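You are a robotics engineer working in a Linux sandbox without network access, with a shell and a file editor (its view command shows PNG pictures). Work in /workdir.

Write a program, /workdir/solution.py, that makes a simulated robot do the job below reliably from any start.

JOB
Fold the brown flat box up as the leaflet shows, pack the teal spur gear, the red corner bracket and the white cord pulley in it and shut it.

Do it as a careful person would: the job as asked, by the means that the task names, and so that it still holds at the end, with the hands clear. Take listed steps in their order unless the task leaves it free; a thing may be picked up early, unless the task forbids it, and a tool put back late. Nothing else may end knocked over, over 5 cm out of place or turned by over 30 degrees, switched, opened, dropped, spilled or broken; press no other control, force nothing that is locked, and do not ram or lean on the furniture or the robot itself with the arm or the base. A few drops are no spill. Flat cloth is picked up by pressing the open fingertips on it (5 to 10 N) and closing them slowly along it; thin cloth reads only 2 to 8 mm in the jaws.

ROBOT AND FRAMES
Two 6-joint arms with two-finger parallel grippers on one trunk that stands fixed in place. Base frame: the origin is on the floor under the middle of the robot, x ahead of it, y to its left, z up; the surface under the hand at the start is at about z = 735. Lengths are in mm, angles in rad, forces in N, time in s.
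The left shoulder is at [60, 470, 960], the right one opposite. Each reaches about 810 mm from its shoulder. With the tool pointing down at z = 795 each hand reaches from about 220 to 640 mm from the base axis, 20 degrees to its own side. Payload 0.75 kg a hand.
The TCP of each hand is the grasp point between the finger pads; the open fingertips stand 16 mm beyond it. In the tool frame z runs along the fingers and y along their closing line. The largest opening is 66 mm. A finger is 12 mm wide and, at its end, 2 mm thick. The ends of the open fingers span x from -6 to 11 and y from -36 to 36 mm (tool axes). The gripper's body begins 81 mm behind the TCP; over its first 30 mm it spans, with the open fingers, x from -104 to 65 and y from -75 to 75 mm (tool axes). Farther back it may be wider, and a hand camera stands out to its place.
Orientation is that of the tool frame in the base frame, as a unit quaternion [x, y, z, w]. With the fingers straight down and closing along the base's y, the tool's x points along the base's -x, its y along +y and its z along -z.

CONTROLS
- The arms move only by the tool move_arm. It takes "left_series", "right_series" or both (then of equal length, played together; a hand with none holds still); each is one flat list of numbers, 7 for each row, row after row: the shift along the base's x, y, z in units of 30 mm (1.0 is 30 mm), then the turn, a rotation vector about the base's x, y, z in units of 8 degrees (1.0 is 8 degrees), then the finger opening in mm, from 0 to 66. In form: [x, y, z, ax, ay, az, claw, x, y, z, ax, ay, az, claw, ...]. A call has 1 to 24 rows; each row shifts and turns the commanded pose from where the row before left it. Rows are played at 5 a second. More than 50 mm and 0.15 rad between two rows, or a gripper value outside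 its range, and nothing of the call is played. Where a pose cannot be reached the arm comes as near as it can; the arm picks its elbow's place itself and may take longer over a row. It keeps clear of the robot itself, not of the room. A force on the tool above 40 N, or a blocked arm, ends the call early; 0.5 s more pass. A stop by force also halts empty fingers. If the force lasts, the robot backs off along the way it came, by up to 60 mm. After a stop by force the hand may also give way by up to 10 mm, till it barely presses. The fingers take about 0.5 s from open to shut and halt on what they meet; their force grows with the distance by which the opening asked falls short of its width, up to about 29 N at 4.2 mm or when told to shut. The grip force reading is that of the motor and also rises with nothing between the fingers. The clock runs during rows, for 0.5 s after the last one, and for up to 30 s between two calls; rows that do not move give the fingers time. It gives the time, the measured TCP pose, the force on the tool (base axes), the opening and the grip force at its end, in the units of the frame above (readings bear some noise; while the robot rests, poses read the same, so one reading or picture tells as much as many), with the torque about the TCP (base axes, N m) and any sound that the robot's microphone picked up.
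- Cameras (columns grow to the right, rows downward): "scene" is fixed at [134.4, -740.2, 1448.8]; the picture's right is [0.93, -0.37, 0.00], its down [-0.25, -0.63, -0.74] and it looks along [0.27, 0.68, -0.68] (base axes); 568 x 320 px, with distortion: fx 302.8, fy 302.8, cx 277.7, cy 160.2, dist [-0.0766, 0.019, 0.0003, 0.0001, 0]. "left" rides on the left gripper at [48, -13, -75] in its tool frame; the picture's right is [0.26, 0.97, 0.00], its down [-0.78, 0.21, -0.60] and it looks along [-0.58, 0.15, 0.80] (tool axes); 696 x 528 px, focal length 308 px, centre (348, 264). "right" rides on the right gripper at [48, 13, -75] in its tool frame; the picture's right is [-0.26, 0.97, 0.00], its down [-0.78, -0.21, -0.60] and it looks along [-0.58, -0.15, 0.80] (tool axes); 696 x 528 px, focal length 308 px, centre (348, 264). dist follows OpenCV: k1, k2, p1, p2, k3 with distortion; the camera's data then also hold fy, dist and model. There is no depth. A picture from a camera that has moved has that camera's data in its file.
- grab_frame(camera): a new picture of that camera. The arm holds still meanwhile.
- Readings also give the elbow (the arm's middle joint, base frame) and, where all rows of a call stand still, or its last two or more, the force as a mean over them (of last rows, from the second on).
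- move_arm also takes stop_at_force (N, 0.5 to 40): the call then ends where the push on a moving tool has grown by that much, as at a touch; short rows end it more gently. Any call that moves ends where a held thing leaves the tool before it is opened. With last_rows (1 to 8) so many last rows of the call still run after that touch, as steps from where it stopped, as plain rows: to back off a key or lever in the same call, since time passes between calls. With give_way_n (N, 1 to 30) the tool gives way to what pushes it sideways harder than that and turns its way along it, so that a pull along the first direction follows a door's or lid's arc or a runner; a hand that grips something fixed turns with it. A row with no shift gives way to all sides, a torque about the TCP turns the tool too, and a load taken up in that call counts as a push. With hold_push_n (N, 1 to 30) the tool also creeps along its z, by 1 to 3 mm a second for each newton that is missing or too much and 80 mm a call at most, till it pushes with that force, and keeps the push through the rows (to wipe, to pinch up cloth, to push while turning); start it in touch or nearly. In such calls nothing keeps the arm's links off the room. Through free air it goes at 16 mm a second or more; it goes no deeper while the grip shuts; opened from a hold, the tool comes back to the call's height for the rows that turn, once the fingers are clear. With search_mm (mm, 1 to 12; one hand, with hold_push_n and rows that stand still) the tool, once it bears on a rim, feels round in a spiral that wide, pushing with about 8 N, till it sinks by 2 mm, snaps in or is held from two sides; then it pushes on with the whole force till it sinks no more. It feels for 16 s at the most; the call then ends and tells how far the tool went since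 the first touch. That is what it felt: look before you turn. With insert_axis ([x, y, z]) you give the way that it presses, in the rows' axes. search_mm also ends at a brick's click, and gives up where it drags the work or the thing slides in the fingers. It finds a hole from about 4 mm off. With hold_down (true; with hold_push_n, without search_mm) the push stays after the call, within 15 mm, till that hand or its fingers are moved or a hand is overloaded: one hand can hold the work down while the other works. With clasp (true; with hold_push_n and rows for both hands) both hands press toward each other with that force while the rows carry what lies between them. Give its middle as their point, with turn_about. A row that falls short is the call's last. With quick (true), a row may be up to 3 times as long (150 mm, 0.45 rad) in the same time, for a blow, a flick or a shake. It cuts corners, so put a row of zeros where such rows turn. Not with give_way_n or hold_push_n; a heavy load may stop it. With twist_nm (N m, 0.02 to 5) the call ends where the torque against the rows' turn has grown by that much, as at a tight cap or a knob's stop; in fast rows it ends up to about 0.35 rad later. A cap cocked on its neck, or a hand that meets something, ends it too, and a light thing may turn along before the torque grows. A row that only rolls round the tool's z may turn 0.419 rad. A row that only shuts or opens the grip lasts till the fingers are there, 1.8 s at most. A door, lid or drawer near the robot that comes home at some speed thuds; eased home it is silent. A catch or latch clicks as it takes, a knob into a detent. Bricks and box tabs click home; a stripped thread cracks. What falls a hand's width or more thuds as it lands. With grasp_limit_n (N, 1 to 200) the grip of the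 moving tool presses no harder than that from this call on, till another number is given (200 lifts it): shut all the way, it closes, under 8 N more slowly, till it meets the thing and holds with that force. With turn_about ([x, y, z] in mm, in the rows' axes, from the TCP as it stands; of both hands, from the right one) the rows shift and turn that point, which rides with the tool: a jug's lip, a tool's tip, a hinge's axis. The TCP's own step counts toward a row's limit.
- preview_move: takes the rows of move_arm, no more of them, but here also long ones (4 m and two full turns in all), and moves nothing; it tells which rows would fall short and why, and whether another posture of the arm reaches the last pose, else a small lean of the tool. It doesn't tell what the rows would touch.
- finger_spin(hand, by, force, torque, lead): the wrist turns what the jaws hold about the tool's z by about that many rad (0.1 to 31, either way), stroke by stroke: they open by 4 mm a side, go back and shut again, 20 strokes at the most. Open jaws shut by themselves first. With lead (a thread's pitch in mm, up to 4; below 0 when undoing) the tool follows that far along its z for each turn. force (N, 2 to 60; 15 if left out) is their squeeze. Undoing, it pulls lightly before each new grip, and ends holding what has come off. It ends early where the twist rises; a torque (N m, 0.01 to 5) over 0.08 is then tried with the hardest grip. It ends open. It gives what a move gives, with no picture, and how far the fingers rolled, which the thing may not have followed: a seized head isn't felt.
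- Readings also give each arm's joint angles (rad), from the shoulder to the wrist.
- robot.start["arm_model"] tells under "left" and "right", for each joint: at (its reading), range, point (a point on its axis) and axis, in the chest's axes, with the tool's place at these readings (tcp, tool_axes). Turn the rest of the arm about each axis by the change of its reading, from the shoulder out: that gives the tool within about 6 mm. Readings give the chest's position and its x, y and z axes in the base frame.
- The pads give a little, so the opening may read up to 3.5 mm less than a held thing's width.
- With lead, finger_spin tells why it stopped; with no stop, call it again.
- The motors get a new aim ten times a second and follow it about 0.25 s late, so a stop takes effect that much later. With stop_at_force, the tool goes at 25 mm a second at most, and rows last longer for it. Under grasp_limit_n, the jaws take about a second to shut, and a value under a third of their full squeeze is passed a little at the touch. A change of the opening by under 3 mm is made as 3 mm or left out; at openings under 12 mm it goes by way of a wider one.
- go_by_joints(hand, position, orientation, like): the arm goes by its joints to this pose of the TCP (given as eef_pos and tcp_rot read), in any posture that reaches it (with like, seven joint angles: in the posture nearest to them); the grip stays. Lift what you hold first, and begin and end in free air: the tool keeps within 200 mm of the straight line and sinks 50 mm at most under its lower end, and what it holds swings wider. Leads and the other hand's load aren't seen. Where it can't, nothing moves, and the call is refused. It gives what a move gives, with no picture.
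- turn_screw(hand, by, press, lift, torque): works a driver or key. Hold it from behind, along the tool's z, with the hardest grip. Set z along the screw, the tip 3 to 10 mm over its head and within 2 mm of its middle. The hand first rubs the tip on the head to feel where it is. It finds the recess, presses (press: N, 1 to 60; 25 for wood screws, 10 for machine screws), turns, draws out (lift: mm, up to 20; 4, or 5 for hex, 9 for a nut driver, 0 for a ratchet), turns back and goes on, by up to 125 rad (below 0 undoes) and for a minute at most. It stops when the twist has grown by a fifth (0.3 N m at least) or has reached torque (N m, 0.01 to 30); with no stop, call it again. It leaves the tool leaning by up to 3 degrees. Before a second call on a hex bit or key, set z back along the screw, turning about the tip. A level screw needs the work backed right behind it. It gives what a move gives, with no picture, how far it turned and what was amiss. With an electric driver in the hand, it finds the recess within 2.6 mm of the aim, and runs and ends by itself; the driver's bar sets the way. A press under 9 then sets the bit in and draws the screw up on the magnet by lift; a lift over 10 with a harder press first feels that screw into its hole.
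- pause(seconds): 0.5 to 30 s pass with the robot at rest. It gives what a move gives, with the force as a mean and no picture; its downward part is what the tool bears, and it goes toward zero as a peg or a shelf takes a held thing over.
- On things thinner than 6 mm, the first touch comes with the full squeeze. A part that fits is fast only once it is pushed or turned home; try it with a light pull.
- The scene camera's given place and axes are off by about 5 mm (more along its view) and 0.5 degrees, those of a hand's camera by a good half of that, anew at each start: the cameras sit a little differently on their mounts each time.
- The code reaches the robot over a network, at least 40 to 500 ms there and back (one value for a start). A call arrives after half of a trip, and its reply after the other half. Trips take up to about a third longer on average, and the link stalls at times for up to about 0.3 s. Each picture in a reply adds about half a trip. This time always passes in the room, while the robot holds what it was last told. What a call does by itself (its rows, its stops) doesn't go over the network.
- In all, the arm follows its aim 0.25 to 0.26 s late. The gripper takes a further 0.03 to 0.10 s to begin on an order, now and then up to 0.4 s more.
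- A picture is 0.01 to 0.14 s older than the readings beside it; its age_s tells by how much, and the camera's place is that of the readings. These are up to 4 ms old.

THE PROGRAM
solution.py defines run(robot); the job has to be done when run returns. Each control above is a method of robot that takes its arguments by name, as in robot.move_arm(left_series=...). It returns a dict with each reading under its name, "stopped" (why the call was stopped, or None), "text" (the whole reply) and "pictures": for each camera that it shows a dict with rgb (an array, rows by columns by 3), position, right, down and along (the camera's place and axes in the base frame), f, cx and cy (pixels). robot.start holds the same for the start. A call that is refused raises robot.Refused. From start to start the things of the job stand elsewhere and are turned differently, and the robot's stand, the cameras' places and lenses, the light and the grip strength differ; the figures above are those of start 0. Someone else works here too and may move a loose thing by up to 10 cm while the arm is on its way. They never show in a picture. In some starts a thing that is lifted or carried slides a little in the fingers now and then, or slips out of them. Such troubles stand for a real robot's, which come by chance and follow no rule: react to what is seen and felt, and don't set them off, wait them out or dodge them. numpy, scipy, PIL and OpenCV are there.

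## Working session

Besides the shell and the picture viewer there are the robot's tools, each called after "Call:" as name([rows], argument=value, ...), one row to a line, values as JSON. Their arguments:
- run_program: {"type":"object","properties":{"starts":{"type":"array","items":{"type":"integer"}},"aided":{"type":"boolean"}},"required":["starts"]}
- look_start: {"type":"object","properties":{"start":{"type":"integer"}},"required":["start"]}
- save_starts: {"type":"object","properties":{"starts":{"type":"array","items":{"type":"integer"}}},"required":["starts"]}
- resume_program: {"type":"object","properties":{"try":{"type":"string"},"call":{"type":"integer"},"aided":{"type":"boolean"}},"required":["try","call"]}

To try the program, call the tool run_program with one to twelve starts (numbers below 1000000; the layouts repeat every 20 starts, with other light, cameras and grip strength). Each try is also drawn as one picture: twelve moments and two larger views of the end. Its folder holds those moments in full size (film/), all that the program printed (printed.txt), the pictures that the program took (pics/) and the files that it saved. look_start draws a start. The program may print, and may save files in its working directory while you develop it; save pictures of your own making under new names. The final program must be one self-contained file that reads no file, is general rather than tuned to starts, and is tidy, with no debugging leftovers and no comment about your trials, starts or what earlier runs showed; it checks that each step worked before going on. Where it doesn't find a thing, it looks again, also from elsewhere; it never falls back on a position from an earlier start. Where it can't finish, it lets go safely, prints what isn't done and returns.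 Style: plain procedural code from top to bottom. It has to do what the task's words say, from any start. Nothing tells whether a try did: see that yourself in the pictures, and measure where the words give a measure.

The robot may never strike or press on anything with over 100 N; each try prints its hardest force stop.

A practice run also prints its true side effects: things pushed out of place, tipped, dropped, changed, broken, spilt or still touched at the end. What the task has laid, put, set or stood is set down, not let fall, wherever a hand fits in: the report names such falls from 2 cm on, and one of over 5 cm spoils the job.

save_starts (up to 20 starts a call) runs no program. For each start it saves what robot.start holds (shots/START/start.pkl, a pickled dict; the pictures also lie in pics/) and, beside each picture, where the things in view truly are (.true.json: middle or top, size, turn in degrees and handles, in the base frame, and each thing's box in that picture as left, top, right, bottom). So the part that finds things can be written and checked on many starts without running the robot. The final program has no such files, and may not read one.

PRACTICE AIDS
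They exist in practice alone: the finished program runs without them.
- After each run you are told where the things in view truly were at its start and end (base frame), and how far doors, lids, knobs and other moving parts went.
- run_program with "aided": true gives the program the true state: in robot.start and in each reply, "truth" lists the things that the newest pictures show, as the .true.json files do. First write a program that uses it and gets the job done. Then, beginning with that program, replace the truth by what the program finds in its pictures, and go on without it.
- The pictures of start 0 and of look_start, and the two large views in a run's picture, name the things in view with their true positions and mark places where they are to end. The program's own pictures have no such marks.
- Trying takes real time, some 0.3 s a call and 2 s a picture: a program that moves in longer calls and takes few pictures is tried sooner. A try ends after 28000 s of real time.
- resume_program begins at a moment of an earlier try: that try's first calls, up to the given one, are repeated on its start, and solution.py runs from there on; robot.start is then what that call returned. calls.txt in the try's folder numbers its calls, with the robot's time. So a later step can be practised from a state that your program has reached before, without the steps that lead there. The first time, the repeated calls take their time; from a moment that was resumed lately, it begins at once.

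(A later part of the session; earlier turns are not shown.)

```bash
cd /workdir && cat src/e_fold.py
```

```text
# ---------------------------------------------------------------- hands on the card

YIELD = 190.0  # N mm at which a full-length crease gives
ELASTIC = 19.0  # degrees of bend at which it does
UP = np.array([0.0, 0, 1])
PRESS = 22.0  # N with which one hand holds the card down while the other works


def overfold(rest):
    """How far a crease has to be held folded to spring back to this angle."""
    return min(180.0, (rest + 5.5) / 0.63)


def box_tool(yaw, lean=0.0, toward=0.0):
    return box_axes() @ tool(yaw, lean, toward)


def joints_at(hand, place, R):
    return motor_angles(hand, place - R @ TIP, R)


def go_to(hand, target, height=130, carrying=False):
    """Travel to an aim through free air, no lower than this height, turning the way that the wrist can."""
    steer(hand, TIP)
    place, R, grip, _ = S.aim[hand]
    z = max(TABLE + height, min(place[2], target[0][2]))
    first, last = np.array([*place[:2], max(z, place[2])]), np.array([*target[0][:2], max(z, target[0][2])])
    q0, q1 = joints_at(hand, first, R), joints_at(hand, last, target[1])
    half_way = aim((first + last) / 2, true_tool(hand, (q0 + q1) / 2, S.x)[1], target[2])
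    path = [aim(first, R, grip), half_way, aim(last, *target[1:3]), target]
    return move(free=True, carrying=carrying, **{hand: path})


def headroom():
    """The height at which a hand passes over the box as it is folded now."""
    return max(130, placed(S.x, EDGE, EDGE_PANEL)[:, 2].max() - TABLE + 55)


def withdraw(*hands):
    for hand in hands:
        if S.aim[hand][3].any():
            move(**{hand: aim(*S.aim[hand][:3])})
        if np.linalg.norm(S.aim[hand][0] - parked(hand)[0]) > 1:
            go_to(hand, parked(hand), headroom() if hand == 'right' else 130)


def hold(hand, x, y, R, force=PRESS, z=3):
    """Press the card down with the shut fingertips."""
    low = z + 5.3 * abs(R[2, 0]) + 2 * abs(R[2, 1])
    go_to(hand, aim(at(x, y, low + 12), R, 0))
    move(step=4, **{hand: [aim(at(x, y, low), R, 0), aim(at(x, y, low), R, 0, -force * UP)]})


def work(hand, holder, path, **options):
    """Lead a hand along a path while the holder, pressing on the card, takes up part of its push."""
    place, R, grip, force = S.aim[holder]
    against = [aim(place, R, grip, [*(-0.45 * p[3][:2]), force[2]]) for p in path]
    return move(**{hand: path, holder: against}, **options)


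def swing(name, side):
    """For a panel whose parent lies flat: a point of its crease, its level direction, its length."""
    _, out, distance, _ = PANELS[name]
    across_box = side * np.array([abs(out[1]), abs(out[0]), 0])
    return at(*(distance * np.array(out) + across_box + HALF_CARD * UP)), box_axes() @ out


def swung(out, degrees):
    """Directions along a panel and across it, the way it folds."""
    c, s = np.cos(degrees * DEG), np.sin(degrees * DEG)
    return out * c + UP * s, UP * c - out * s


def by_finger(place, R, out, grip, force=NO_FORCE):
    """An aim for the inner edge of the fingertip that lies toward out."""
    return aim(place - R[:, 1] * np.sign(R[:, 1] @ out) * grip / 2, R, grip, force)


def touch_edge(hand, holder, edge, out, R, push):
    """Land one open finger on the mat beside a flat panel and push on its edge.  Notes the mat's felt height."""
    rim = edge - UP
    go_to(hand, by_finger(rim + 6 * out + 12 * UP, R, out, OPEN))
    move(step=3, **{hand: [by_finger(rim + 4.5 * out, R, out, OPEN, -f * UP) for f in (0, 3)]})
    felt = S.felt[hand] = UP * (where(hand) - S.aim[hand][0])
    work(hand, holder, [by_finger(rim + felt, R, out, OPEN, -push * out - f * UP) for f in (3, 0)], step=2)
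    rep('land', hand, holder)


def raise_edge(hand, holder, crease, out, length, R, push, until, elastic=ELASTIC):
    """Crease a flat panel a little by the friction of one open finger that pushes on its edge."""
    rim, first = crease + length * out - UP, 5
    touch_edge(hand, holder, crease + length * out, out, R, first * (until > 0))
    if until == 0:
        return
    path = []
    for degrees in np.linspace(0, until, 11)[1:]:
        along, across = swung(out, degrees)
        part = min(1, degrees / elastic)
        force = across * YIELD / length * part - along * min(push, first + 14 * part)
        path.append(by_finger(crease + S.felt[hand] + length * along - across, R, out, OPEN, force))
    work(hand, holder, path, step=4, wait=14)
    rep('raised', hand, holder)
    slipped = (path[-1][0] - where(hand)) @ along > 9
    place = where(hand) + 20 * UP * slipped
    work(hand, holder, [aim(place, R, OPEN), by_finger(rim + 8 * out + UP * (place - rim), R, out, OPEN)], step=10)


def pushing(crease, out, length, R, degrees, moment, grip=None):
    """An aim whose outer finger leans a panel over to this angle, against this moment of its crease."""
    along, across = swung(out, degrees)
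    place = crease + length * along - HALF_CARD * across - 10 * (along if degrees > 90 else UP)
    place[2] = max(place[2], crease[2] - 0.5)
    way = across if degrees > 80 else unit(0.18 * UP - out)
    force = way * moment / (way @ across) / (length - 10 * (degrees > 90))
    return by_finger(place, R, out, np.interp(degrees, (40, 90), (OPEN, 26)) if grip is None else grip, force)


def fold_flat(name, hand, holder, lift_at, push_at, length, yaw, rest):
    crease, out = swing(name, lift_at)
    R = box_tool(yaw, 5, np.arctan2(*-np.array(PANELS[name][1])[1::-1]) / DEG)
    raise_edge(hand, holder, crease, out, length, R, 12, 24 * (angle(name) < 8))
    rep('lifted', hand)
    clear_report('lift ' + name)
    over, crease = overfold(rest), swing(name, push_at)[0] + S.felt[hand]
    rim = crease + (length + 6) * out
    work(hand, holder, [by_finger(rim + z * UP, R, out, OPEN) for z in (12, 0)], step=6)
    work(hand, holder, [pushing(crease, out, length, R, a, YIELD * np.clip((a - 6) / ELASTIC, 0, 1))
                        for a in np.arange(6, 61, 6)], step=6)
    rep('60', hand, holder)
    R = box_tool(yaw)
    work(hand, holder, [pushing(crease, out, length, R, a, YIELD) for a in np.linspace(70, over - 8, 9)], step=10)
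    target, across = pushing(crease, out, length, R, over, 0)[0], swung(out, over)[1]
    moment, held = YIELD, 0
    for _ in range(20):
        work(hand, holder, [pushing(crease, out, length, R, over, moment)], wait=1)
        short = (target - where(hand)) @ across
        rep(('over', round(moment), round(short, 1)), hand)
        moment += np.clip(15 * short, -60, 50) * (abs(short) > 0.7)
        held += short < 1.5
        if held == 6 or moment > 3.5 * YIELD:
            break
    work(hand, holder, [pushing(crease, out, length, R, a, 0) for a in np.linspace(over - 10, rest - 12, 7)], step=10)
    expect(name, rest, 4)
    rep('folded', hand)
    clear_report('push ' + name)


def folded(angles):
    """The estimate as it would be if some creases had these angles."""
    x = S.x.copy()
    for crease, degrees in angles.items():
        x[INDEX[crease]] = degrees * DEG
    return x


def frame_with(name, angles):
    return panel_frames(folded(angles))[name]


def riding(name, degrees, point, R):
    """Place and axes of something that rides with a panel, given on the flat blank."""
    turn, shift = frame_with(name, {name: degrees})
    return turn @ [*point, 0] + shift, turn @ R


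def astride(pointing, face):
    """Tool axes on the flat blank: the fingers point along a heading and close across the card."""
    z, y = rot_z(pointing * DEG)[:, 0], face * UP
    return np.array([np.cross(y, z), y, z]).T


def handy(hand, name, degrees, point, pointing):
    """Of the two ways to be astride a panel at this angle, the one that leaves the wrist more room to roll."""
    return min((astride(pointing, face) for face in (1, -1)),
               key=lambda R: abs(joints_at(hand, *riding(name, degrees, point, R))[5]))


def bend(hand, name, point, pointing, rest, gap=30, height=90):
    """Pinch a standing panel, fold it beyond the angle wanted, let it spring back and let go."""
    start, over = angle(name), overfold(rest)
    R = handy(hand, name, (start + over) / 2, point, pointing)
    place, axes = riding(name, start, point, R)
    go_to(hand, aim(place - 40 * axes[:, 2], axes, gap), height)
    move(step=12, **{hand: aim(place, axes, gap)})
    move(wait=2, **{hand: aim(place, axes, 0)})
    rep(('pinched', S.reply[hand + '_opening']), hand)
    if not 0.6 < S.reply[hand + '_opening'] < 6:
        raise RuntimeError(f'the {name} is not between the fingers')
    move(step=8, **{hand: [aim(*riding(name, a, point, R), 0) for a in np.linspace(start, over, 30)]})
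    S.reply = S.robot.pause(seconds=7)
    rep('over', hand)
    move(step=8, **{hand: [aim(*riding(name, a, point, R), 0) for a in np.linspace(over, rest, 12)]})
    place, axes = riding(name, rest, point, R)
    move(wait=2, **{hand: aim(place, axes, 20)})
    move(step=15, **{hand: aim(place - 40 * axes[:, 2], axes, 20)})
    expect(name, rest, 4)
    rep('bent', hand)
    clear_report(name)


def reaching(hand, point, radial):
    """The most upright tool axes with which this hand works at a point with elbow and wrist well bent."""
    for lean in range(41):
        R = tool(radial, lean, radial)
        q = joints_at(hand, point, R)
        if q[2] > 1.05 or q[4] < 0.45:
            break
    return R


def route(start, goal):
    """Poses from one to another that keep the box to the right for as long as they can, away from the parts."""
    t = np.linspace(0, 1, 13)[:, None]
    late = np.array([False, True, False]) == (goal[1] > start[1])
    return start + (goal - start) * np.where(late, t ** 2, 1 - (1 - t) ** 2)


def drag(goal):
    """Drag the box to a pose, with each hand's fingertips pressing on a spot of the flat card."""
    poses, paths = route(S.x[BOX], goal), {}
    for hand, y in (('left', 165), ('right', -200)):
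        points = np.array([[*p[:2], TABLE] + rot_z(p[2]) @ [0, y, 0] for p in poses])
        axes = [reaching(hand, p, heading(hand, points.mean(0))) for p in points]
        hold(hand, 0, y, axes[0], 11)
        points += where(hand) - points[0]
        friction = min(3.6, np.linalg.norm(points[-1] - points[0]))
        paths[hand] = [aim([*p[:2], S.aim[hand][0][2]], R, 0, friction * unit(way + 1e-9) - 11 * UP)
                       for p, R, way in zip(points, axes, np.gradient(points, axis=0))]
    move(step=8, wait=1, **paths)
    rep('slid', *HANDS)
    move(**{h: aim(where(h), S.aim[h][1], 0, -4 * UP) for h in HANDS})
    S.x[BOX] = goal
    doubt(BOX, [10, 10, 3 * DEG])
    clear_report('slide')


def outline_score(view, x):
    """How much more card than mat the box would cover in this view."""
    uv = pixels(view, camera(view, x), placed(x, EDGE, EDGE_PANEL))[0]
    covered = np.zeros(view.card.shape, np.uint8)
    for i in range(len(NAMES)):
        cv2.fillPoly(covered, [np.round(np.clip(uv[EDGE_PANEL == i], -5000, 5000)).astype(np.int32)], 1)
    return np.sum((view.card - view.mat)[covered > 0])


def states_of(name):
    """The angles that a crease, and those that fold with it, may be left at."""
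    if name == 'front wall':
        return [dict(zip((name, 'wall top', 'inner wall'), angles)) for angles in
                ((0, 0, 0), (3, 8, 15), (50, 12, 8), (52, 28, 30), (52, 41, 69), (52, 58, 50), (90, 90, 90))]
    if name == 'back wall':
        return [{name: wall, 'lid': lid} for wall in range(0, 91, 6) for lid in (0, 8, 16, 30, 50, 70, 90)]
    return [{name: degrees} for degrees in range(-20, 121, 4)]


def scan(view, name):
    """Take the state of a crease that suits the view best, if the expected one is clearly at odds with it."""
    score, best = max(((outline_score(view, folded(angles)), angles) for angles in states_of(name)), key=lambda s: s[0])
    if score > outline_score(view, S.x) + 900:
        say('  scan', angle(name), '->', best, score - outline_score(view, S.x))
        for crease, degrees in best.items():
            expect(crease, degrees, 6)


def locate(view, creases):
    """Fit the box, and these creases' angles, to a view: where it should be, or else round about."""
    x, P, best = S.x.copy(), S.P.copy(), (0.6, None, None)
    around = [(70 * np.cos(a), 70 * np.sin(a), 25) for a in np.arange(6) * np.pi / 3]
    for dx, dy, spread in [(0, 0, 4), (0, 0, 25)] + around:
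        S.x, S.P = x.copy(), P.copy()
        S.x[BOX] += [dx, dy, 0]
        doubt(BOX, [spread, spread, spread * DEG / 4])
        unsure = S.P.copy()
        if creases and fit(view, 0.3) >= 0.3:
            S.x, S.P = np.r_[x[:BOX.start], S.x[BOX], x[CREASES]], unsure
            for name in creases:
                scan(view, name)
        share = fit(view, 0)
        S.last = share if best[1] is None else max(share, best[0])
        if share > best[0]:
            best = (share, S.x, S.P)
        if best[0] > (0.78 if spread < 25 else 0.68):
            break
    S.x, S.P = (x, P) if best[1] is None else best[1:]
    return best[1] is not None


def look(hand, *creases, y=0):
    """Find the box anew from above one of its ends; failing that, from elsewhere."""
    for viewer, yaw in ((hand, 90), (hand, 50), (HANDS[hand == 'left'], 80), (hand, 70)):
        height = headroom() if viewer == 'right' else 130
        target = view_of(viewer, at(0, y, 20), box_tool(yaw * MIRROR[viewer]), max(310, height + 150))
        go_to(viewer, target, height)
        found = locate(snap(viewer), creases)
        say('look', viewer, found, round(100 * S.last), est(), state())
        withdraw(viewer)
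        if found:
            return
    raise LookupError('the box is not to be found')


def let_go():
    """Stop pushing, open the fingers a little and draw both hands back along their own axes."""
    for hand in HANDS:
        steer(hand, TIP)
    move(**{h: aim(where(h), S.aim[h][1], S.aim[h][2]) for h in HANDS})
    move(wait=2, **{h: aim(*S.aim[h][:2], min(OPEN, S.reply[h + '_opening'] + 14)) for h in HANDS})
    move(step=12, **{h: aim(S.aim[h][0] - 45 * S.aim[h][1][:, 2] + 10 * UP, *S.aim[h][1:3]) for h in HANDS})


def attempt(step, *arguments):
    """Do one step and take the hands away, also where a force, a refusal or a missed grip ends it early."""
    try:
        step(*arguments)
    except (RuntimeError, S.robot.Refused) as trouble:
        say('TROUBLE', step.__name__, arguments, trouble, state())
        let_go()
    withdraw('right', 'left')


def bring_box(goal, hand):
    """Drag the box till it lies at this pose."""
    for _ in range(5):
        look(hand)
        miss = abs(S.x[BOX] - goal)
        if miss[:2].max() < 7 and miss[2] < 3 * DEG:
            return True
        attempt(drag, goal)
    return False
```

```bash
cd /workdir && cat src/c_see.py && cat src/h_shut.py && cat dev/off.py && cat dev/full.py && cat mk.sh
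```

```text
# ---------------------------------------------------------------- the box's panels


def both_halves(half):
    return half + [(-x, y) for x, y in half[::-1]]


def mirrored(outline, mx, my=1):
    return [(mx * x, my * y) for x, y in outline][::mx * my]


SIDE = [(91.5, -84), (144.5, -84), (144.5, 84), (91.5, 84)]
EAR = [(94.7, 83.3), (142.6, 83.3), (142.6, 123.1), (132.6, 143.2), (94.7, 143.2)]
WING = [(86, -296.5), (132, -278.8), (132, -195.5), (122.9, -177.5), (114, -163.8), (104.9, -153.8), (96, -147.9),
        (86, -146)]
# name: parent, direction in which it lies from its crease, the crease's distance, outline on the flat blank
PANELS = {
    'floor': (None, None, 0, both_halves([(91.5, -86.5), (91.5, 86.5)])),
    'far side': ('floor', (1, 0, 0), 91.5, SIDE),
    'near side': ('floor', (-1, 0, 0), 91.5, mirrored(SIDE, -1)),
    'far front ear': ('far side', (0, 1, 0), 83.3, EAR),
    'far back ear': ('far side', (0, -1, 0), 83.3, mirrored(EAR, 1, -1)),
    'near front ear': ('near side', (0, 1, 0), 83.3, mirrored(EAR, -1)),
    'near back ear': ('near side', (0, -1, 0), 83.3, mirrored(EAR, -1, -1)),
    'front wall': ('floor', (0, 1, 0), 86.5, both_halves([(92.8, 86.5), (92.8, 139.4)])),
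    'wall top': ('front wall', (0, 1, 0), 139.4, both_halves([(89, 139.4), (88.7, 146.4)])),
    'inner wall': ('wall top', (0, 1, 0), 146.4, both_halves(
        [(88.7, 146.4), (85.9, 197.4), (68.2, 197.5), (65.7, 200.5), (35.3, 200.5), (32.3, 197.5)])),
    'back wall': ('floor', (0, -1, 0), 86.5, both_halves([(91.5, -139.9), (91.5, -86.5)])),
    'lid': ('back wall', (0, -1, 0), 139.9, both_halves([(87, -303.3), (87, -139.9)])),
    'far wing': ('lid', (1, 0, 0), 86, WING),
    'near wing': ('lid', (-1, 0, 0), 86, mirrored(WING, -1)),
    'flap': ('lid', (0, -1, 0), 303.3, both_halves([(70.5, -347), (82.2, -303.3)])),
}
NAMES = list(PANELS)
INDEX = {name: CREASES.start + i for i, name in enumerate(NAMES[1:])}
HALF_CARD = 1.5


def edge_samples(spacing=4.0):
    """Points along all panels' edges on the flat blank, their outward normals and their panels."""
    points, normals, owners = [], [], []
    for i, name in enumerate(NAMES):
        outline = np.array(PANELS[name][3], float)
        for a, b in zip(outline, np.roll(outline, -1, 0)):
            count, d = int(np.ceil(np.linalg.norm(b - a) / spacing)), unit(b - a)
            points += [[*(a + (b - a) * (k + 0.5) / count), 0] for k in range(count)]
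            normals += [[d[1], -d[0], 0]] * count
            owners += [i] * count
    return np.array(points), np.array(normals), np.array(owners)


EDGE, EDGE_NORMAL, EDGE_PANEL = edge_samples()


def panel_frames(x):
    """For each panel the turn and shift that take the flat blank's mid-plane to the base frame."""
    bx, by, yaw = x[BOX]
    frames = {'floor': (rot_z(yaw), np.array([bx, by, TABLE + HALF_CARD]))}
    for name in NAMES[1:]:
        parent, (dx, dy, _), distance, _ = PANELS[name]
        R, shift = frames[parent]
        fold, pivot = rot([dy * x[INDEX[name]], -dx * x[INDEX[name]], 0]), np.array([dx, dy, 0]) * distance
        frames[name] = (R @ fold, shift + R @ (pivot - fold @ pivot))
    return frames


def placed(x, points, owners):
    frames = list(panel_frames(x).values())
    turns, shifts = np.array([f[0] for f in frames]), np.array([f[1] for f in frames])
    return np.einsum('nij,nj->ni', turns[owners], points) + shifts[owners]


def box_axes():
    return rot_z(S.x[BOX][2])


def at(x, y, z):
    """A point of the box frame in the base frame."""
    return np.array([*S.x[BOX][:2], TABLE]) + box_axes() @ [x, y, z]


def in_box(point):
    return box_axes().T @ (point - at(0, 0, 0))


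def angle(name):
    return S.x[INDEX[name]] / DEG


def doubt(part, spread):
    """Forget what was known about this part of the estimate, down to the given spread."""
    index = np.atleast_1d(np.arange(len(S.x))[part])
    S.P[index, index] += np.square(spread)


def expect(name, degrees, spread):
    S.x[INDEX[name]] = degrees * DEG
    S.P[INDEX[name]] = S.P[:, INDEX[name]] = 0
    doubt(INDEX[name], spread * DEG)


# ---------------------------------------------------------------- cameras

MAT_TINT = np.array([0.777, 1, 0.853])  # the green mat's colour over its green, in a camera without a cast


def without_cast(view):
    """The view's colours, balanced by the mat.  Each camera's cast is refined in every view that shows mat."""
    colours = np.stack([from_above(view, channel * view.free, 0, 10)[0][15:55, 35:105].ravel()
                        for channel in np.moveaxis(view.rgb, 2, 0)], 1)
    colours = colours[(colours[:, 1] > 45) & (colours[:, 1] < 200)]
    tints = colours / colours[:, 1:2] / MAT_TINT
    cast, views = S.cast.get(view.name, (np.ones(3), 0))
    tint = cast
    for reach in (0.16, 0.08, 0.05) if views == 0 else (0.05,):
        alike = tints[abs(tints - tint).max(1) < reach]
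        if len(alike) < 100:
            return view.rgb / cast.astype(np.float32)
        tint = np.median(alike, 0)
    cast = cast + (tint - cast) / (views + 1)
    S.cast[view.name] = cast, views + 1
    return view.rgb / cast.astype(np.float32)


def prepare(name, picture):
    """Add to a picture what the fits need: the camera's mount, and where card, mat and fingers show."""
    u, _, v = np.linalg.svd(np.array([picture['right'], picture['down'], picture['along']], float).T)
    view = SimpleNamespace(name=name, R=u @ v, place=np.array(picture['position'], float),
                           focal=np.array([picture['f'], picture.get('fy', picture['f'])]),
                           centre=np.array([picture['cx'], picture['cy']]), dist=picture.get('dist'))
    view.rgb = cv2.GaussianBlur(np.asarray(picture['rgb'], np.float32), (0, 0), 0.7) + 4
    view.free = np.ones(view.rgb.shape[:2], np.uint8)
    if name in HANDS:
        view.q = read_angles(name)
        tcp, R = chain(name, view.q)[:2]
        view.R, view.place = R.T @ view.R, R.T @ (view.place - tcp)
        for side in (1, -1):
            finger = [(x, side * (S.reply[name + '_opening'] / 2 + y), z)
                      for z, xs, ys in ((17, (-4, 11), (-2, 4)), (-40, (-26, 22), (-2, 28))) for x in xs for y in ys]
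            corners = pixels(view, (view.R, view.place + view_shift(name)), np.array(finger))[0]
            cv2.fillConvexPoly(view.free, cv2.convexHull(corners.astype(np.int32)), 0)
    view.rgb = without_cast(view)
    r, g, b = np.moveaxis(view.rgb, 2, 0)
    view.card = ((r > 1.08 * g) & (r < 1.9 * g) & (r > 1.35 * b) & (r > 30) & (view.free > 0)).astype(np.float32)
    view.mat = ((g > 1.15 * r) & (g > 25) & (view.free > 0)).astype(np.float32)
    return view


def view_shift(hand):
    return S.x[ARM[hand]][12:15]


def snap(name):
    return prepare(name, S.robot.grab_frame(camera=name)['pictures'][name])


def camera(view, x):
    """True axes and place of the camera that took this view."""
    if view.name == 'scene':
        return rot(x[SCENE][3:]) @ view.R, view.place + x[SCENE][:3]
    c = x[ARM[view.name]]
    tcp, R = true_tool(view.name, view.q, x)
    return R @ view.R @ rot(c[15:18]), tcp + R @ (view.place + c[12:15])


def to_pixels(view, local):
    uv = local[..., :2] / np.maximum(local[..., 2:], 10)
    if view.dist is not None:
        r2 = np.minimum(np.sum(uv ** 2, -1, keepdims=True), 2)
        uv = uv * (1 + view.dist[0] * r2 + view.dist[1] * r2 ** 2)
    return view.centre + view.focal * uv


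def pixels(view, pose, points):
    local = (points - pose[1]) @ pose[0]
    return to_pixels(view, local), local[..., 2]


def sample(image, uv, order=1):
    return map_coordinates(image, [uv[..., 1], uv[..., 0]], order=order, cval=0)


def from_above(view, image, height, cell):
    """The image laid on a level plane over the table; also the base x and y of its rows and columns."""
    xs, ys = np.arange(60, 820, cell), np.arange(-760, 520, cell)
    grid = np.stack([*np.meshgrid(xs, ys, indexing='ij'), np.full((len(xs), len(ys)), TABLE + height)], -1)
    uv, depth = pixels(view, camera(view, S.x), grid)
    return (sample(image, uv) * (depth > 20)).astype(np.float32), xs, ys


# ---------------------------------------------------------------- finding the box in a view


def find_blank(views):
    """Match the flat blank's shape, at every place and turn, to the card that the views show."""
    cell, half = 5.0, 80
    layers = [from_above(v, v.card - v.mat, 3, cell) for v in views]
    seen = cv2.copyMakeBorder(np.clip(sum(layer[0] for layer in layers), -1, 1), *[half] * 4, cv2.BORDER_CONSTANT)
    best = (-np.inf,)
    for yaw in np.arange(-180, 180, 3) * DEG:
        shape = np.zeros((2 * half + 1, 2 * half + 1), np.float32)
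        for panel in PANELS.values():
            corners = np.array(panel[3]) @ rot_z(yaw)[:2, :2].T / cell + half
            cv2.fillPoly(shape, [np.round(corners[:, ::-1] * 16).astype(np.int32)], 1, shift=4)
        rim = cv2.dilate(shape, np.ones((11, 11))) - shape
        core = cv2.erode(shape, np.ones((11, 11)))
        _, score, _, (col, row) = cv2.minMaxLoc(cv2.matchTemplate(seen, shape - 0.7 * core - rim, cv2.TM_CCORR))
        best = max(best, (score, layers[0][1][row], layers[0][2][col], yaw))
    return best


def silhouette(view, x):
    """The edge samples that stand against the background: flat points, panels, pixels, image normals."""
    pose = camera(view, x)
    up = np.array([0, 0, HALF_CARD])
    middle = placed(x, EDGE, EDGE_PANEL)
    facing = np.sign(np.sum((placed(x, EDGE + up, EDGE_PANEL) - middle) * (pose[1] - middle), 1))
    points = EDGE + facing[:, None] * up
    uv, depth = pixels(view, pose, placed(x, points, EDGE_PANEL))
    along = pixels(view, pose, placed(x, points + np.cross(up, EDGE_NORMAL), EDGE_PANEL))[0] - uv
    normal = along[:, ::-1] * [-1, 1] * facing[:, None] / (np.linalg.norm(along, axis=1)[:, None] + 1e-9)
    covered = np.zeros(view.card.shape, np.uint8)
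    for i in range(len(NAMES)):
        cv2.fillPoly(covered, [np.round(np.clip(uv[EDGE_PANEL == i], -5000, 5000) * 4).astype(np.int32)], 1, shift=2)
    keep = (depth > 30) & (sample(covered, uv + 3 * normal, 0) + sample(covered, uv + 7 * normal, 0) == 0)
    return points[keep], EDGE_PANEL[keep], uv[keep], normal[keep]


def derivative(function, x, index):
    y = function(x)
    columns = []
    for i in index:
        nudged = x.copy()
        nudged[i] += 1e-4
        columns.append((function(nudged) - y) / 1e-4)
    return y, np.array(columns).T


def box_in_camera(view, x):
    R, place = camera(view, x)
    box_R, box_place = panel_frames(x)['floor']
    return R.T @ box_R, R.T @ (box_place - place)


def rough_fit(view, index):
    """Search the whole doubt about box and camera for the pose that best parts card from mat."""
    R0, t0 = box_in_camera(view, S.x)

    def twist(x):
        R, t = box_in_camera(view, x)
        return np.r_[unrot(R @ R0.T), t - t0]

    J = derivative(twist, S.x, index)[1]
    P = S.P[np.ix_(index, index)]
    prior = J @ P @ J.T + np.diag(np.r_[[1e-6] * 3, [0.1] * 3])
    points, owners, _, normal = silhouette(view, S.x)
    if len(points) < 20:
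        return S.x
    few = np.linspace(0, len(points) - 1, 160).astype(int)
    local, normal = (placed(S.x, points[few], owners[few]) - at(0, 0, HALF_CARD)) @ box_axes() @ R0.T, normal[few]
    random = np.random.default_rng(0)
    mean, cov = np.zeros(6), 1.5 * prior
    for blur in (16, 12, 9, 7, 5, 4, 3, 2, 2):
        card, mat = (cv2.GaussianBlur(m, (0, 0), blur) for m in (view.card, view.mat))
        tries = random.multivariate_normal(mean, cov, 900)
        uv = to_pixels(view, local @ Rotation.from_rotvec(tries[:, :3]).as_matrix().transpose(0, 2, 1)
                       + (t0 + tries[:, 3:])[:, None])
        inner, outer = uv - 1.3 * blur * normal, uv + 1.3 * blur * normal
        score = np.sum(sample(card, inner, 0) * sample(mat, outer, 0), 1)
        score -= 0.3 * np.sum(tries @ np.linalg.inv(prior) * tries, 1)
        elite = tries[np.argsort(-score)[:40]]
        mean, cov = elite.mean(0), 1.6 * np.cov(elite.T) + 0.02 * cov
    x = S.x.copy()
    x[index] += P @ J.T @ np.linalg.solve(prior, mean)
    return x


def find_edges(view, uv, normal, reach):
    """Along each normal, the strongest step from card to background; also which samples could show one."""
    steps = np.arange(-reach - 3, reach + 3.01, 0.5)
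    line = uv[:, None] + normal[:, None] * steps[:, None]
    level = sample(view.rgb[..., 0] - 0.7 * view.rgb[..., 2], line)
    fall = level[:, :-2] - level[:, 2:]
    n, k = np.arange(len(uv)), fall[:, 5:-5].argmax(1) + 5
    before, peak, after = fall[n, k - 1], fall[n, k], fall[n, k + 1]
    offset = steps[k + 1] + 0.25 * (before - after) / np.minimum(before - 2 * peak + after, -1e-6)
    found = uv + normal * offset[:, None]
    clear = sample(view.free, line, 0).min(1) > 0
    good = (clear & (peak >= before) & (peak >= after) & (peak > 0.1 * level[n, k - 4])
            & (sample(view.card, found - 2.5 * normal, 0) > 0)
            & (sample(view.mat, found + 3 * normal, 0) + sample(view.mat, found + 7 * normal, 0) > 0))
    shown = (clear & (sample(view.card + view.mat, uv - 4 * normal, 0) > 0)
             & (sum(sample(view.mat, uv + far * normal, 0) for far in (7, 20, 40)) > 0))
    return found, good, shown


def fine_fit(view, x, index):
    """Iterated Kalman update by the outline's edges.  Gives estimate, covariance, and the share of edges met."""
    size = len(index)
    information = np.zeros((size + 6, size + 6))
    information[:size, :size] = np.linalg.inv(S.P[np.ix_(index, index)])
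    information[size:, size:] = np.diag(np.r_[[0.06 * DEG] * 3, [0.3] * 3] ** -2)
    x = np.r_[x, np.zeros(6)]  # the last six take up this one picture's own pose error
    start, free = np.r_[S.x, np.zeros(6)], np.r_[index, len(S.x) + np.arange(6)]
    for reach in (9, 6, 4, 2.5):
        points, owners, uv, normal = silhouette(view, x)
        found, good, shown = find_edges(view, uv, normal, reach)

        def misses(x):
            R, place = camera(view, x)
            uv = pixels(view, (R @ rot(x[-6:-3]), place + x[-3:]), placed(x, points, owners))[0]
            return np.sum((uv - found) * normal, 1)

        miss, J = derivative(misses, x, free)
        change = np.zeros(size + 6)
        for _ in range(6):
            weight = good / (1 + ((miss + J @ change) / (reach / 4)) ** 2)
            H = information + J.T @ (J * weight[:, None])
            change = -np.linalg.solve(H, information @ (x - start)[free] + J.T @ (weight * miss))
        x[free] += change
    hit = good & (abs(miss + J @ change) < 1.5)
    prior, posterior = S.P[np.ix_(index, index)], np.linalg.inv(H)[:size, :size]
    gain = S.P[:, index] @ information[:size, :size]
    return (S.x + gain @ (x - start)[index], S.P - gain @ (prior - posterior) @ gain.T,
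            hit.sum() / max(60, (shown | hit).sum()))


def fit(view, least=0.7):
    """Improve the estimate by one view, if that share of the box's outline is found in it.  Gives the share."""
    index = np.r_[SCENE if view.name == 'scene' else ARM[view.name], BOX, CREASES]
    x, P, share = fine_fit(view, rough_fit(view, index), index)
    if share >= least:
        S.x, S.P = x, (P + P.T) / 2
    return share


def tipping(wall, lid):
    """The right hand's aim when its upper finger has tipped back wall and lid over so far."""
    turn, shift = lid_frame(wall, lid)
    force = turn[:, 2] * np.interp(wall + lid, (55, 115, 130), (0, 2, 4))
    return by_finger(turn @ [0, -190, -3] + shift, box_tool(0, 55, 90), box_axes()[:, 1], OPEN, force)


def tucking(lid, flap, push=0.0):
    """The left hand's aim with one fingertip on the lid and the other one on the flap."""
    (lid_turn, lid_shift), (turn, shift) = lid_frame(90, lid), lid_frame(90, lid, flap, 'flap')
    upper, lower = lid_turn @ [0, -280, -HALF_CARD] + lid_shift, turn @ [0, -327, -HALF_CARD] + shift
    span = box_axes().T @ (lower - upper)
    R = box_tool(0, np.arctan2(-span[2], span[1]) / DEG, -90)
    return aim((upper + lower) / 2, R, np.linalg.norm(span), push * turn[:, 2] + lid_turn[:, 2])


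def bracing(push, behind=0.0):
    """The right hand's aim with its lower finger against the back wall."""
    ahead = box_axes()[:, 1]
    return by_finger(at(0, -88 - behind, 42), box_tool(0, 55, 90), -ahead, OPEN, push * ahead)


def shut_lid():
    ahead = box_axes()[:, 1]
    hold('left', 0, 71, box_tool(0, 66, -90), 16, 56)  # the finger's side lies on the front wall, its tip is clear
    wall, lid = angle('back wall'), angle('lid')
    place, R = tipping(wall, lid)[:2]
    go_to('right', aim(place - 120 * ahead + 30 * UP, R, OPEN), 230)
    rep('behind', 'right', 'left')
    bent = min(lid + 12, 58)
    work('right', 'left', [tipping(w, l) for w, l in np.linspace((wall, lid), (90, bent), 12)], step=12)
    rep('upright', 'right', 'left')
    work('right', 'left', [tipping(90, a) for a in np.linspace(bent, 60, 9)[1:]], step=4, wait=1)
    rep('tipped', 'right', 'left')
    move(right=aim(where('right'), S.aim['right'][1], OPEN, 0.7 * ahead - 4.5 * UP))
    rep('eased', 'right', 'left')
    place, R = S.aim['left'][:2]
    move(step=8, left=[aim(place + y * ahead + z * UP, R, 0) for y, z in ((0, 0), (3, 4), (3, 4), (75, 14))])
    rep('off', 'right', 'left')
    place, R, grip, _ = tucking(60, 57)
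    go_to('left', aim(place + 25 * UP, R, grip), 170)
    rep('above', 'right', 'left')
    move(step=6, left=[tucking(a, 57) for a in (60, 69)])
    rep('taken', 'right', 'left')
    move(step=4, right=[bracing(0, 7), bracing(0), bracing(1)])
    rep('braced', 'right', 'left')
    for part in ((65, 73, 81), (89, 97), (106,)):
        pushes = [min(6, (f - 57) * 0.19) for f in part]
        move(step=4, wait=1, left=[tucking(69, f, p) for f, p in zip(part, pushes)], right=[bracing(p) for p in pushes])
        rep(('flap', part[-1], S.reply['left_opening']), 'right', 'left')
    move(step=4, wait=1, left=[tucking(a, 106, 6) for a in (73, 77, 81)], right=[bracing(6)] * 3)
    rep('in', 'right', 'left')
    turn, shift = lid_frame(90, 81)
    tip = turn @ [0, -280, -HALF_CARD] + shift
    move(step=4, left=[by_finger(tip, box_tool(0, 20, -90), -ahead, g, -2 * UP) for g in (36, OPEN)],
         right=[bracing(3)] * 2)
    rep('freed', 'right', 'left')
    for f in (1, 3):
        move(step=4, wait=1, left=by_finger(at(0, 54, 56), box_tool(0, 15, -90), -ahead, OPEN, -f * UP))
        rep(('pressed', f), 'right', 'left')
    move(right=[bracing(0), bracing(0, 30)])
    for name, degrees, spread in (('back wall', 88, 2), ('lid', 92, 5), ('flap', 75, 15)):
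        expect(name, degrees, spread)
    clear_report('shut')


def press_lid():
    hold('left', 0, 50, box_tool(0, 15, -90), 3, 80)
    move(step=4, wait=2, left=aim(at(0, 50, 57), *S.aim['left'][1:]))
# offline helpers: exec(open('dev/off.py').read())
import glob,pickle,sys,copy
for f in sorted(glob.glob('/workdir/src/[a-z]_*.py'))+['/workdir/dev/hooks.py']: exec(compile(open(f).read(),f,'exec'))
say=lambda *a:print(*[fmt(x) if isinstance(x,np.ndarray) else x for x in a])
D.verbose=False
def load(run): return pickle.load(open(glob.glob(f'/workdir/runs/{run}*/log.pkl')[0],'rb'))
def enter(e):
    vars(S).update(copy.deepcopy(e['S']));D.truth=e['truth'];D.fresh=e['truth'];return prepare(e['name'],e['pic'])
def draw(v,x=None,col=(255,255,0),im=None,scale=1):
    x=S.x if x is None else x
    if im is None: im=cv2.resize(np.ascontiguousarray(v.rgb.astype(np.uint8)[...,::-1]),None,fx=scale,fy=scale,interpolation=cv2.INTER_CUBIC)
    uv,d=pixels(v,camera(v,x),placed(x,EDGE,EDGE_PANEL))
    for p in uv[d>20]: cv2.circle(im,tuple(np.clip(np.round((p+.5)*scale-.5),-9999,9999).astype(int)),0,col,-1)
    return im
def sheet(ims,cols,w,out='/workdir/tmp/s.png'):
    h=max(int(i.shape[0]*w/i.shape[1]) for i in ims);T=[]
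    for i in ims:
        r=cv2.resize(i,(w,int(i.shape[0]*w/i.shape[1])),interpolation=cv2.INTER_AREA);T.append(cv2.copyMakeBorder(r,0,h-len(r),0,0,0))
    T+=[T[0]*0]*(-len(T)%cols);cv2.imwrite(out,np.vstack([np.hstack(T[i:i+cols]) for i in range(0,len(T),cols)]))
def main(robot):
    begin(robot);steps()
#!/bin/bash
# usage: mk.sh experiment.py [out] -> solution.py with hooks
cd /workdir; cat src/[a-z]_*.py dev/hooks.py dev/dry.py $1 > ${2:-solution.py}; python3 -m py_compile ${2:-solution.py}
```

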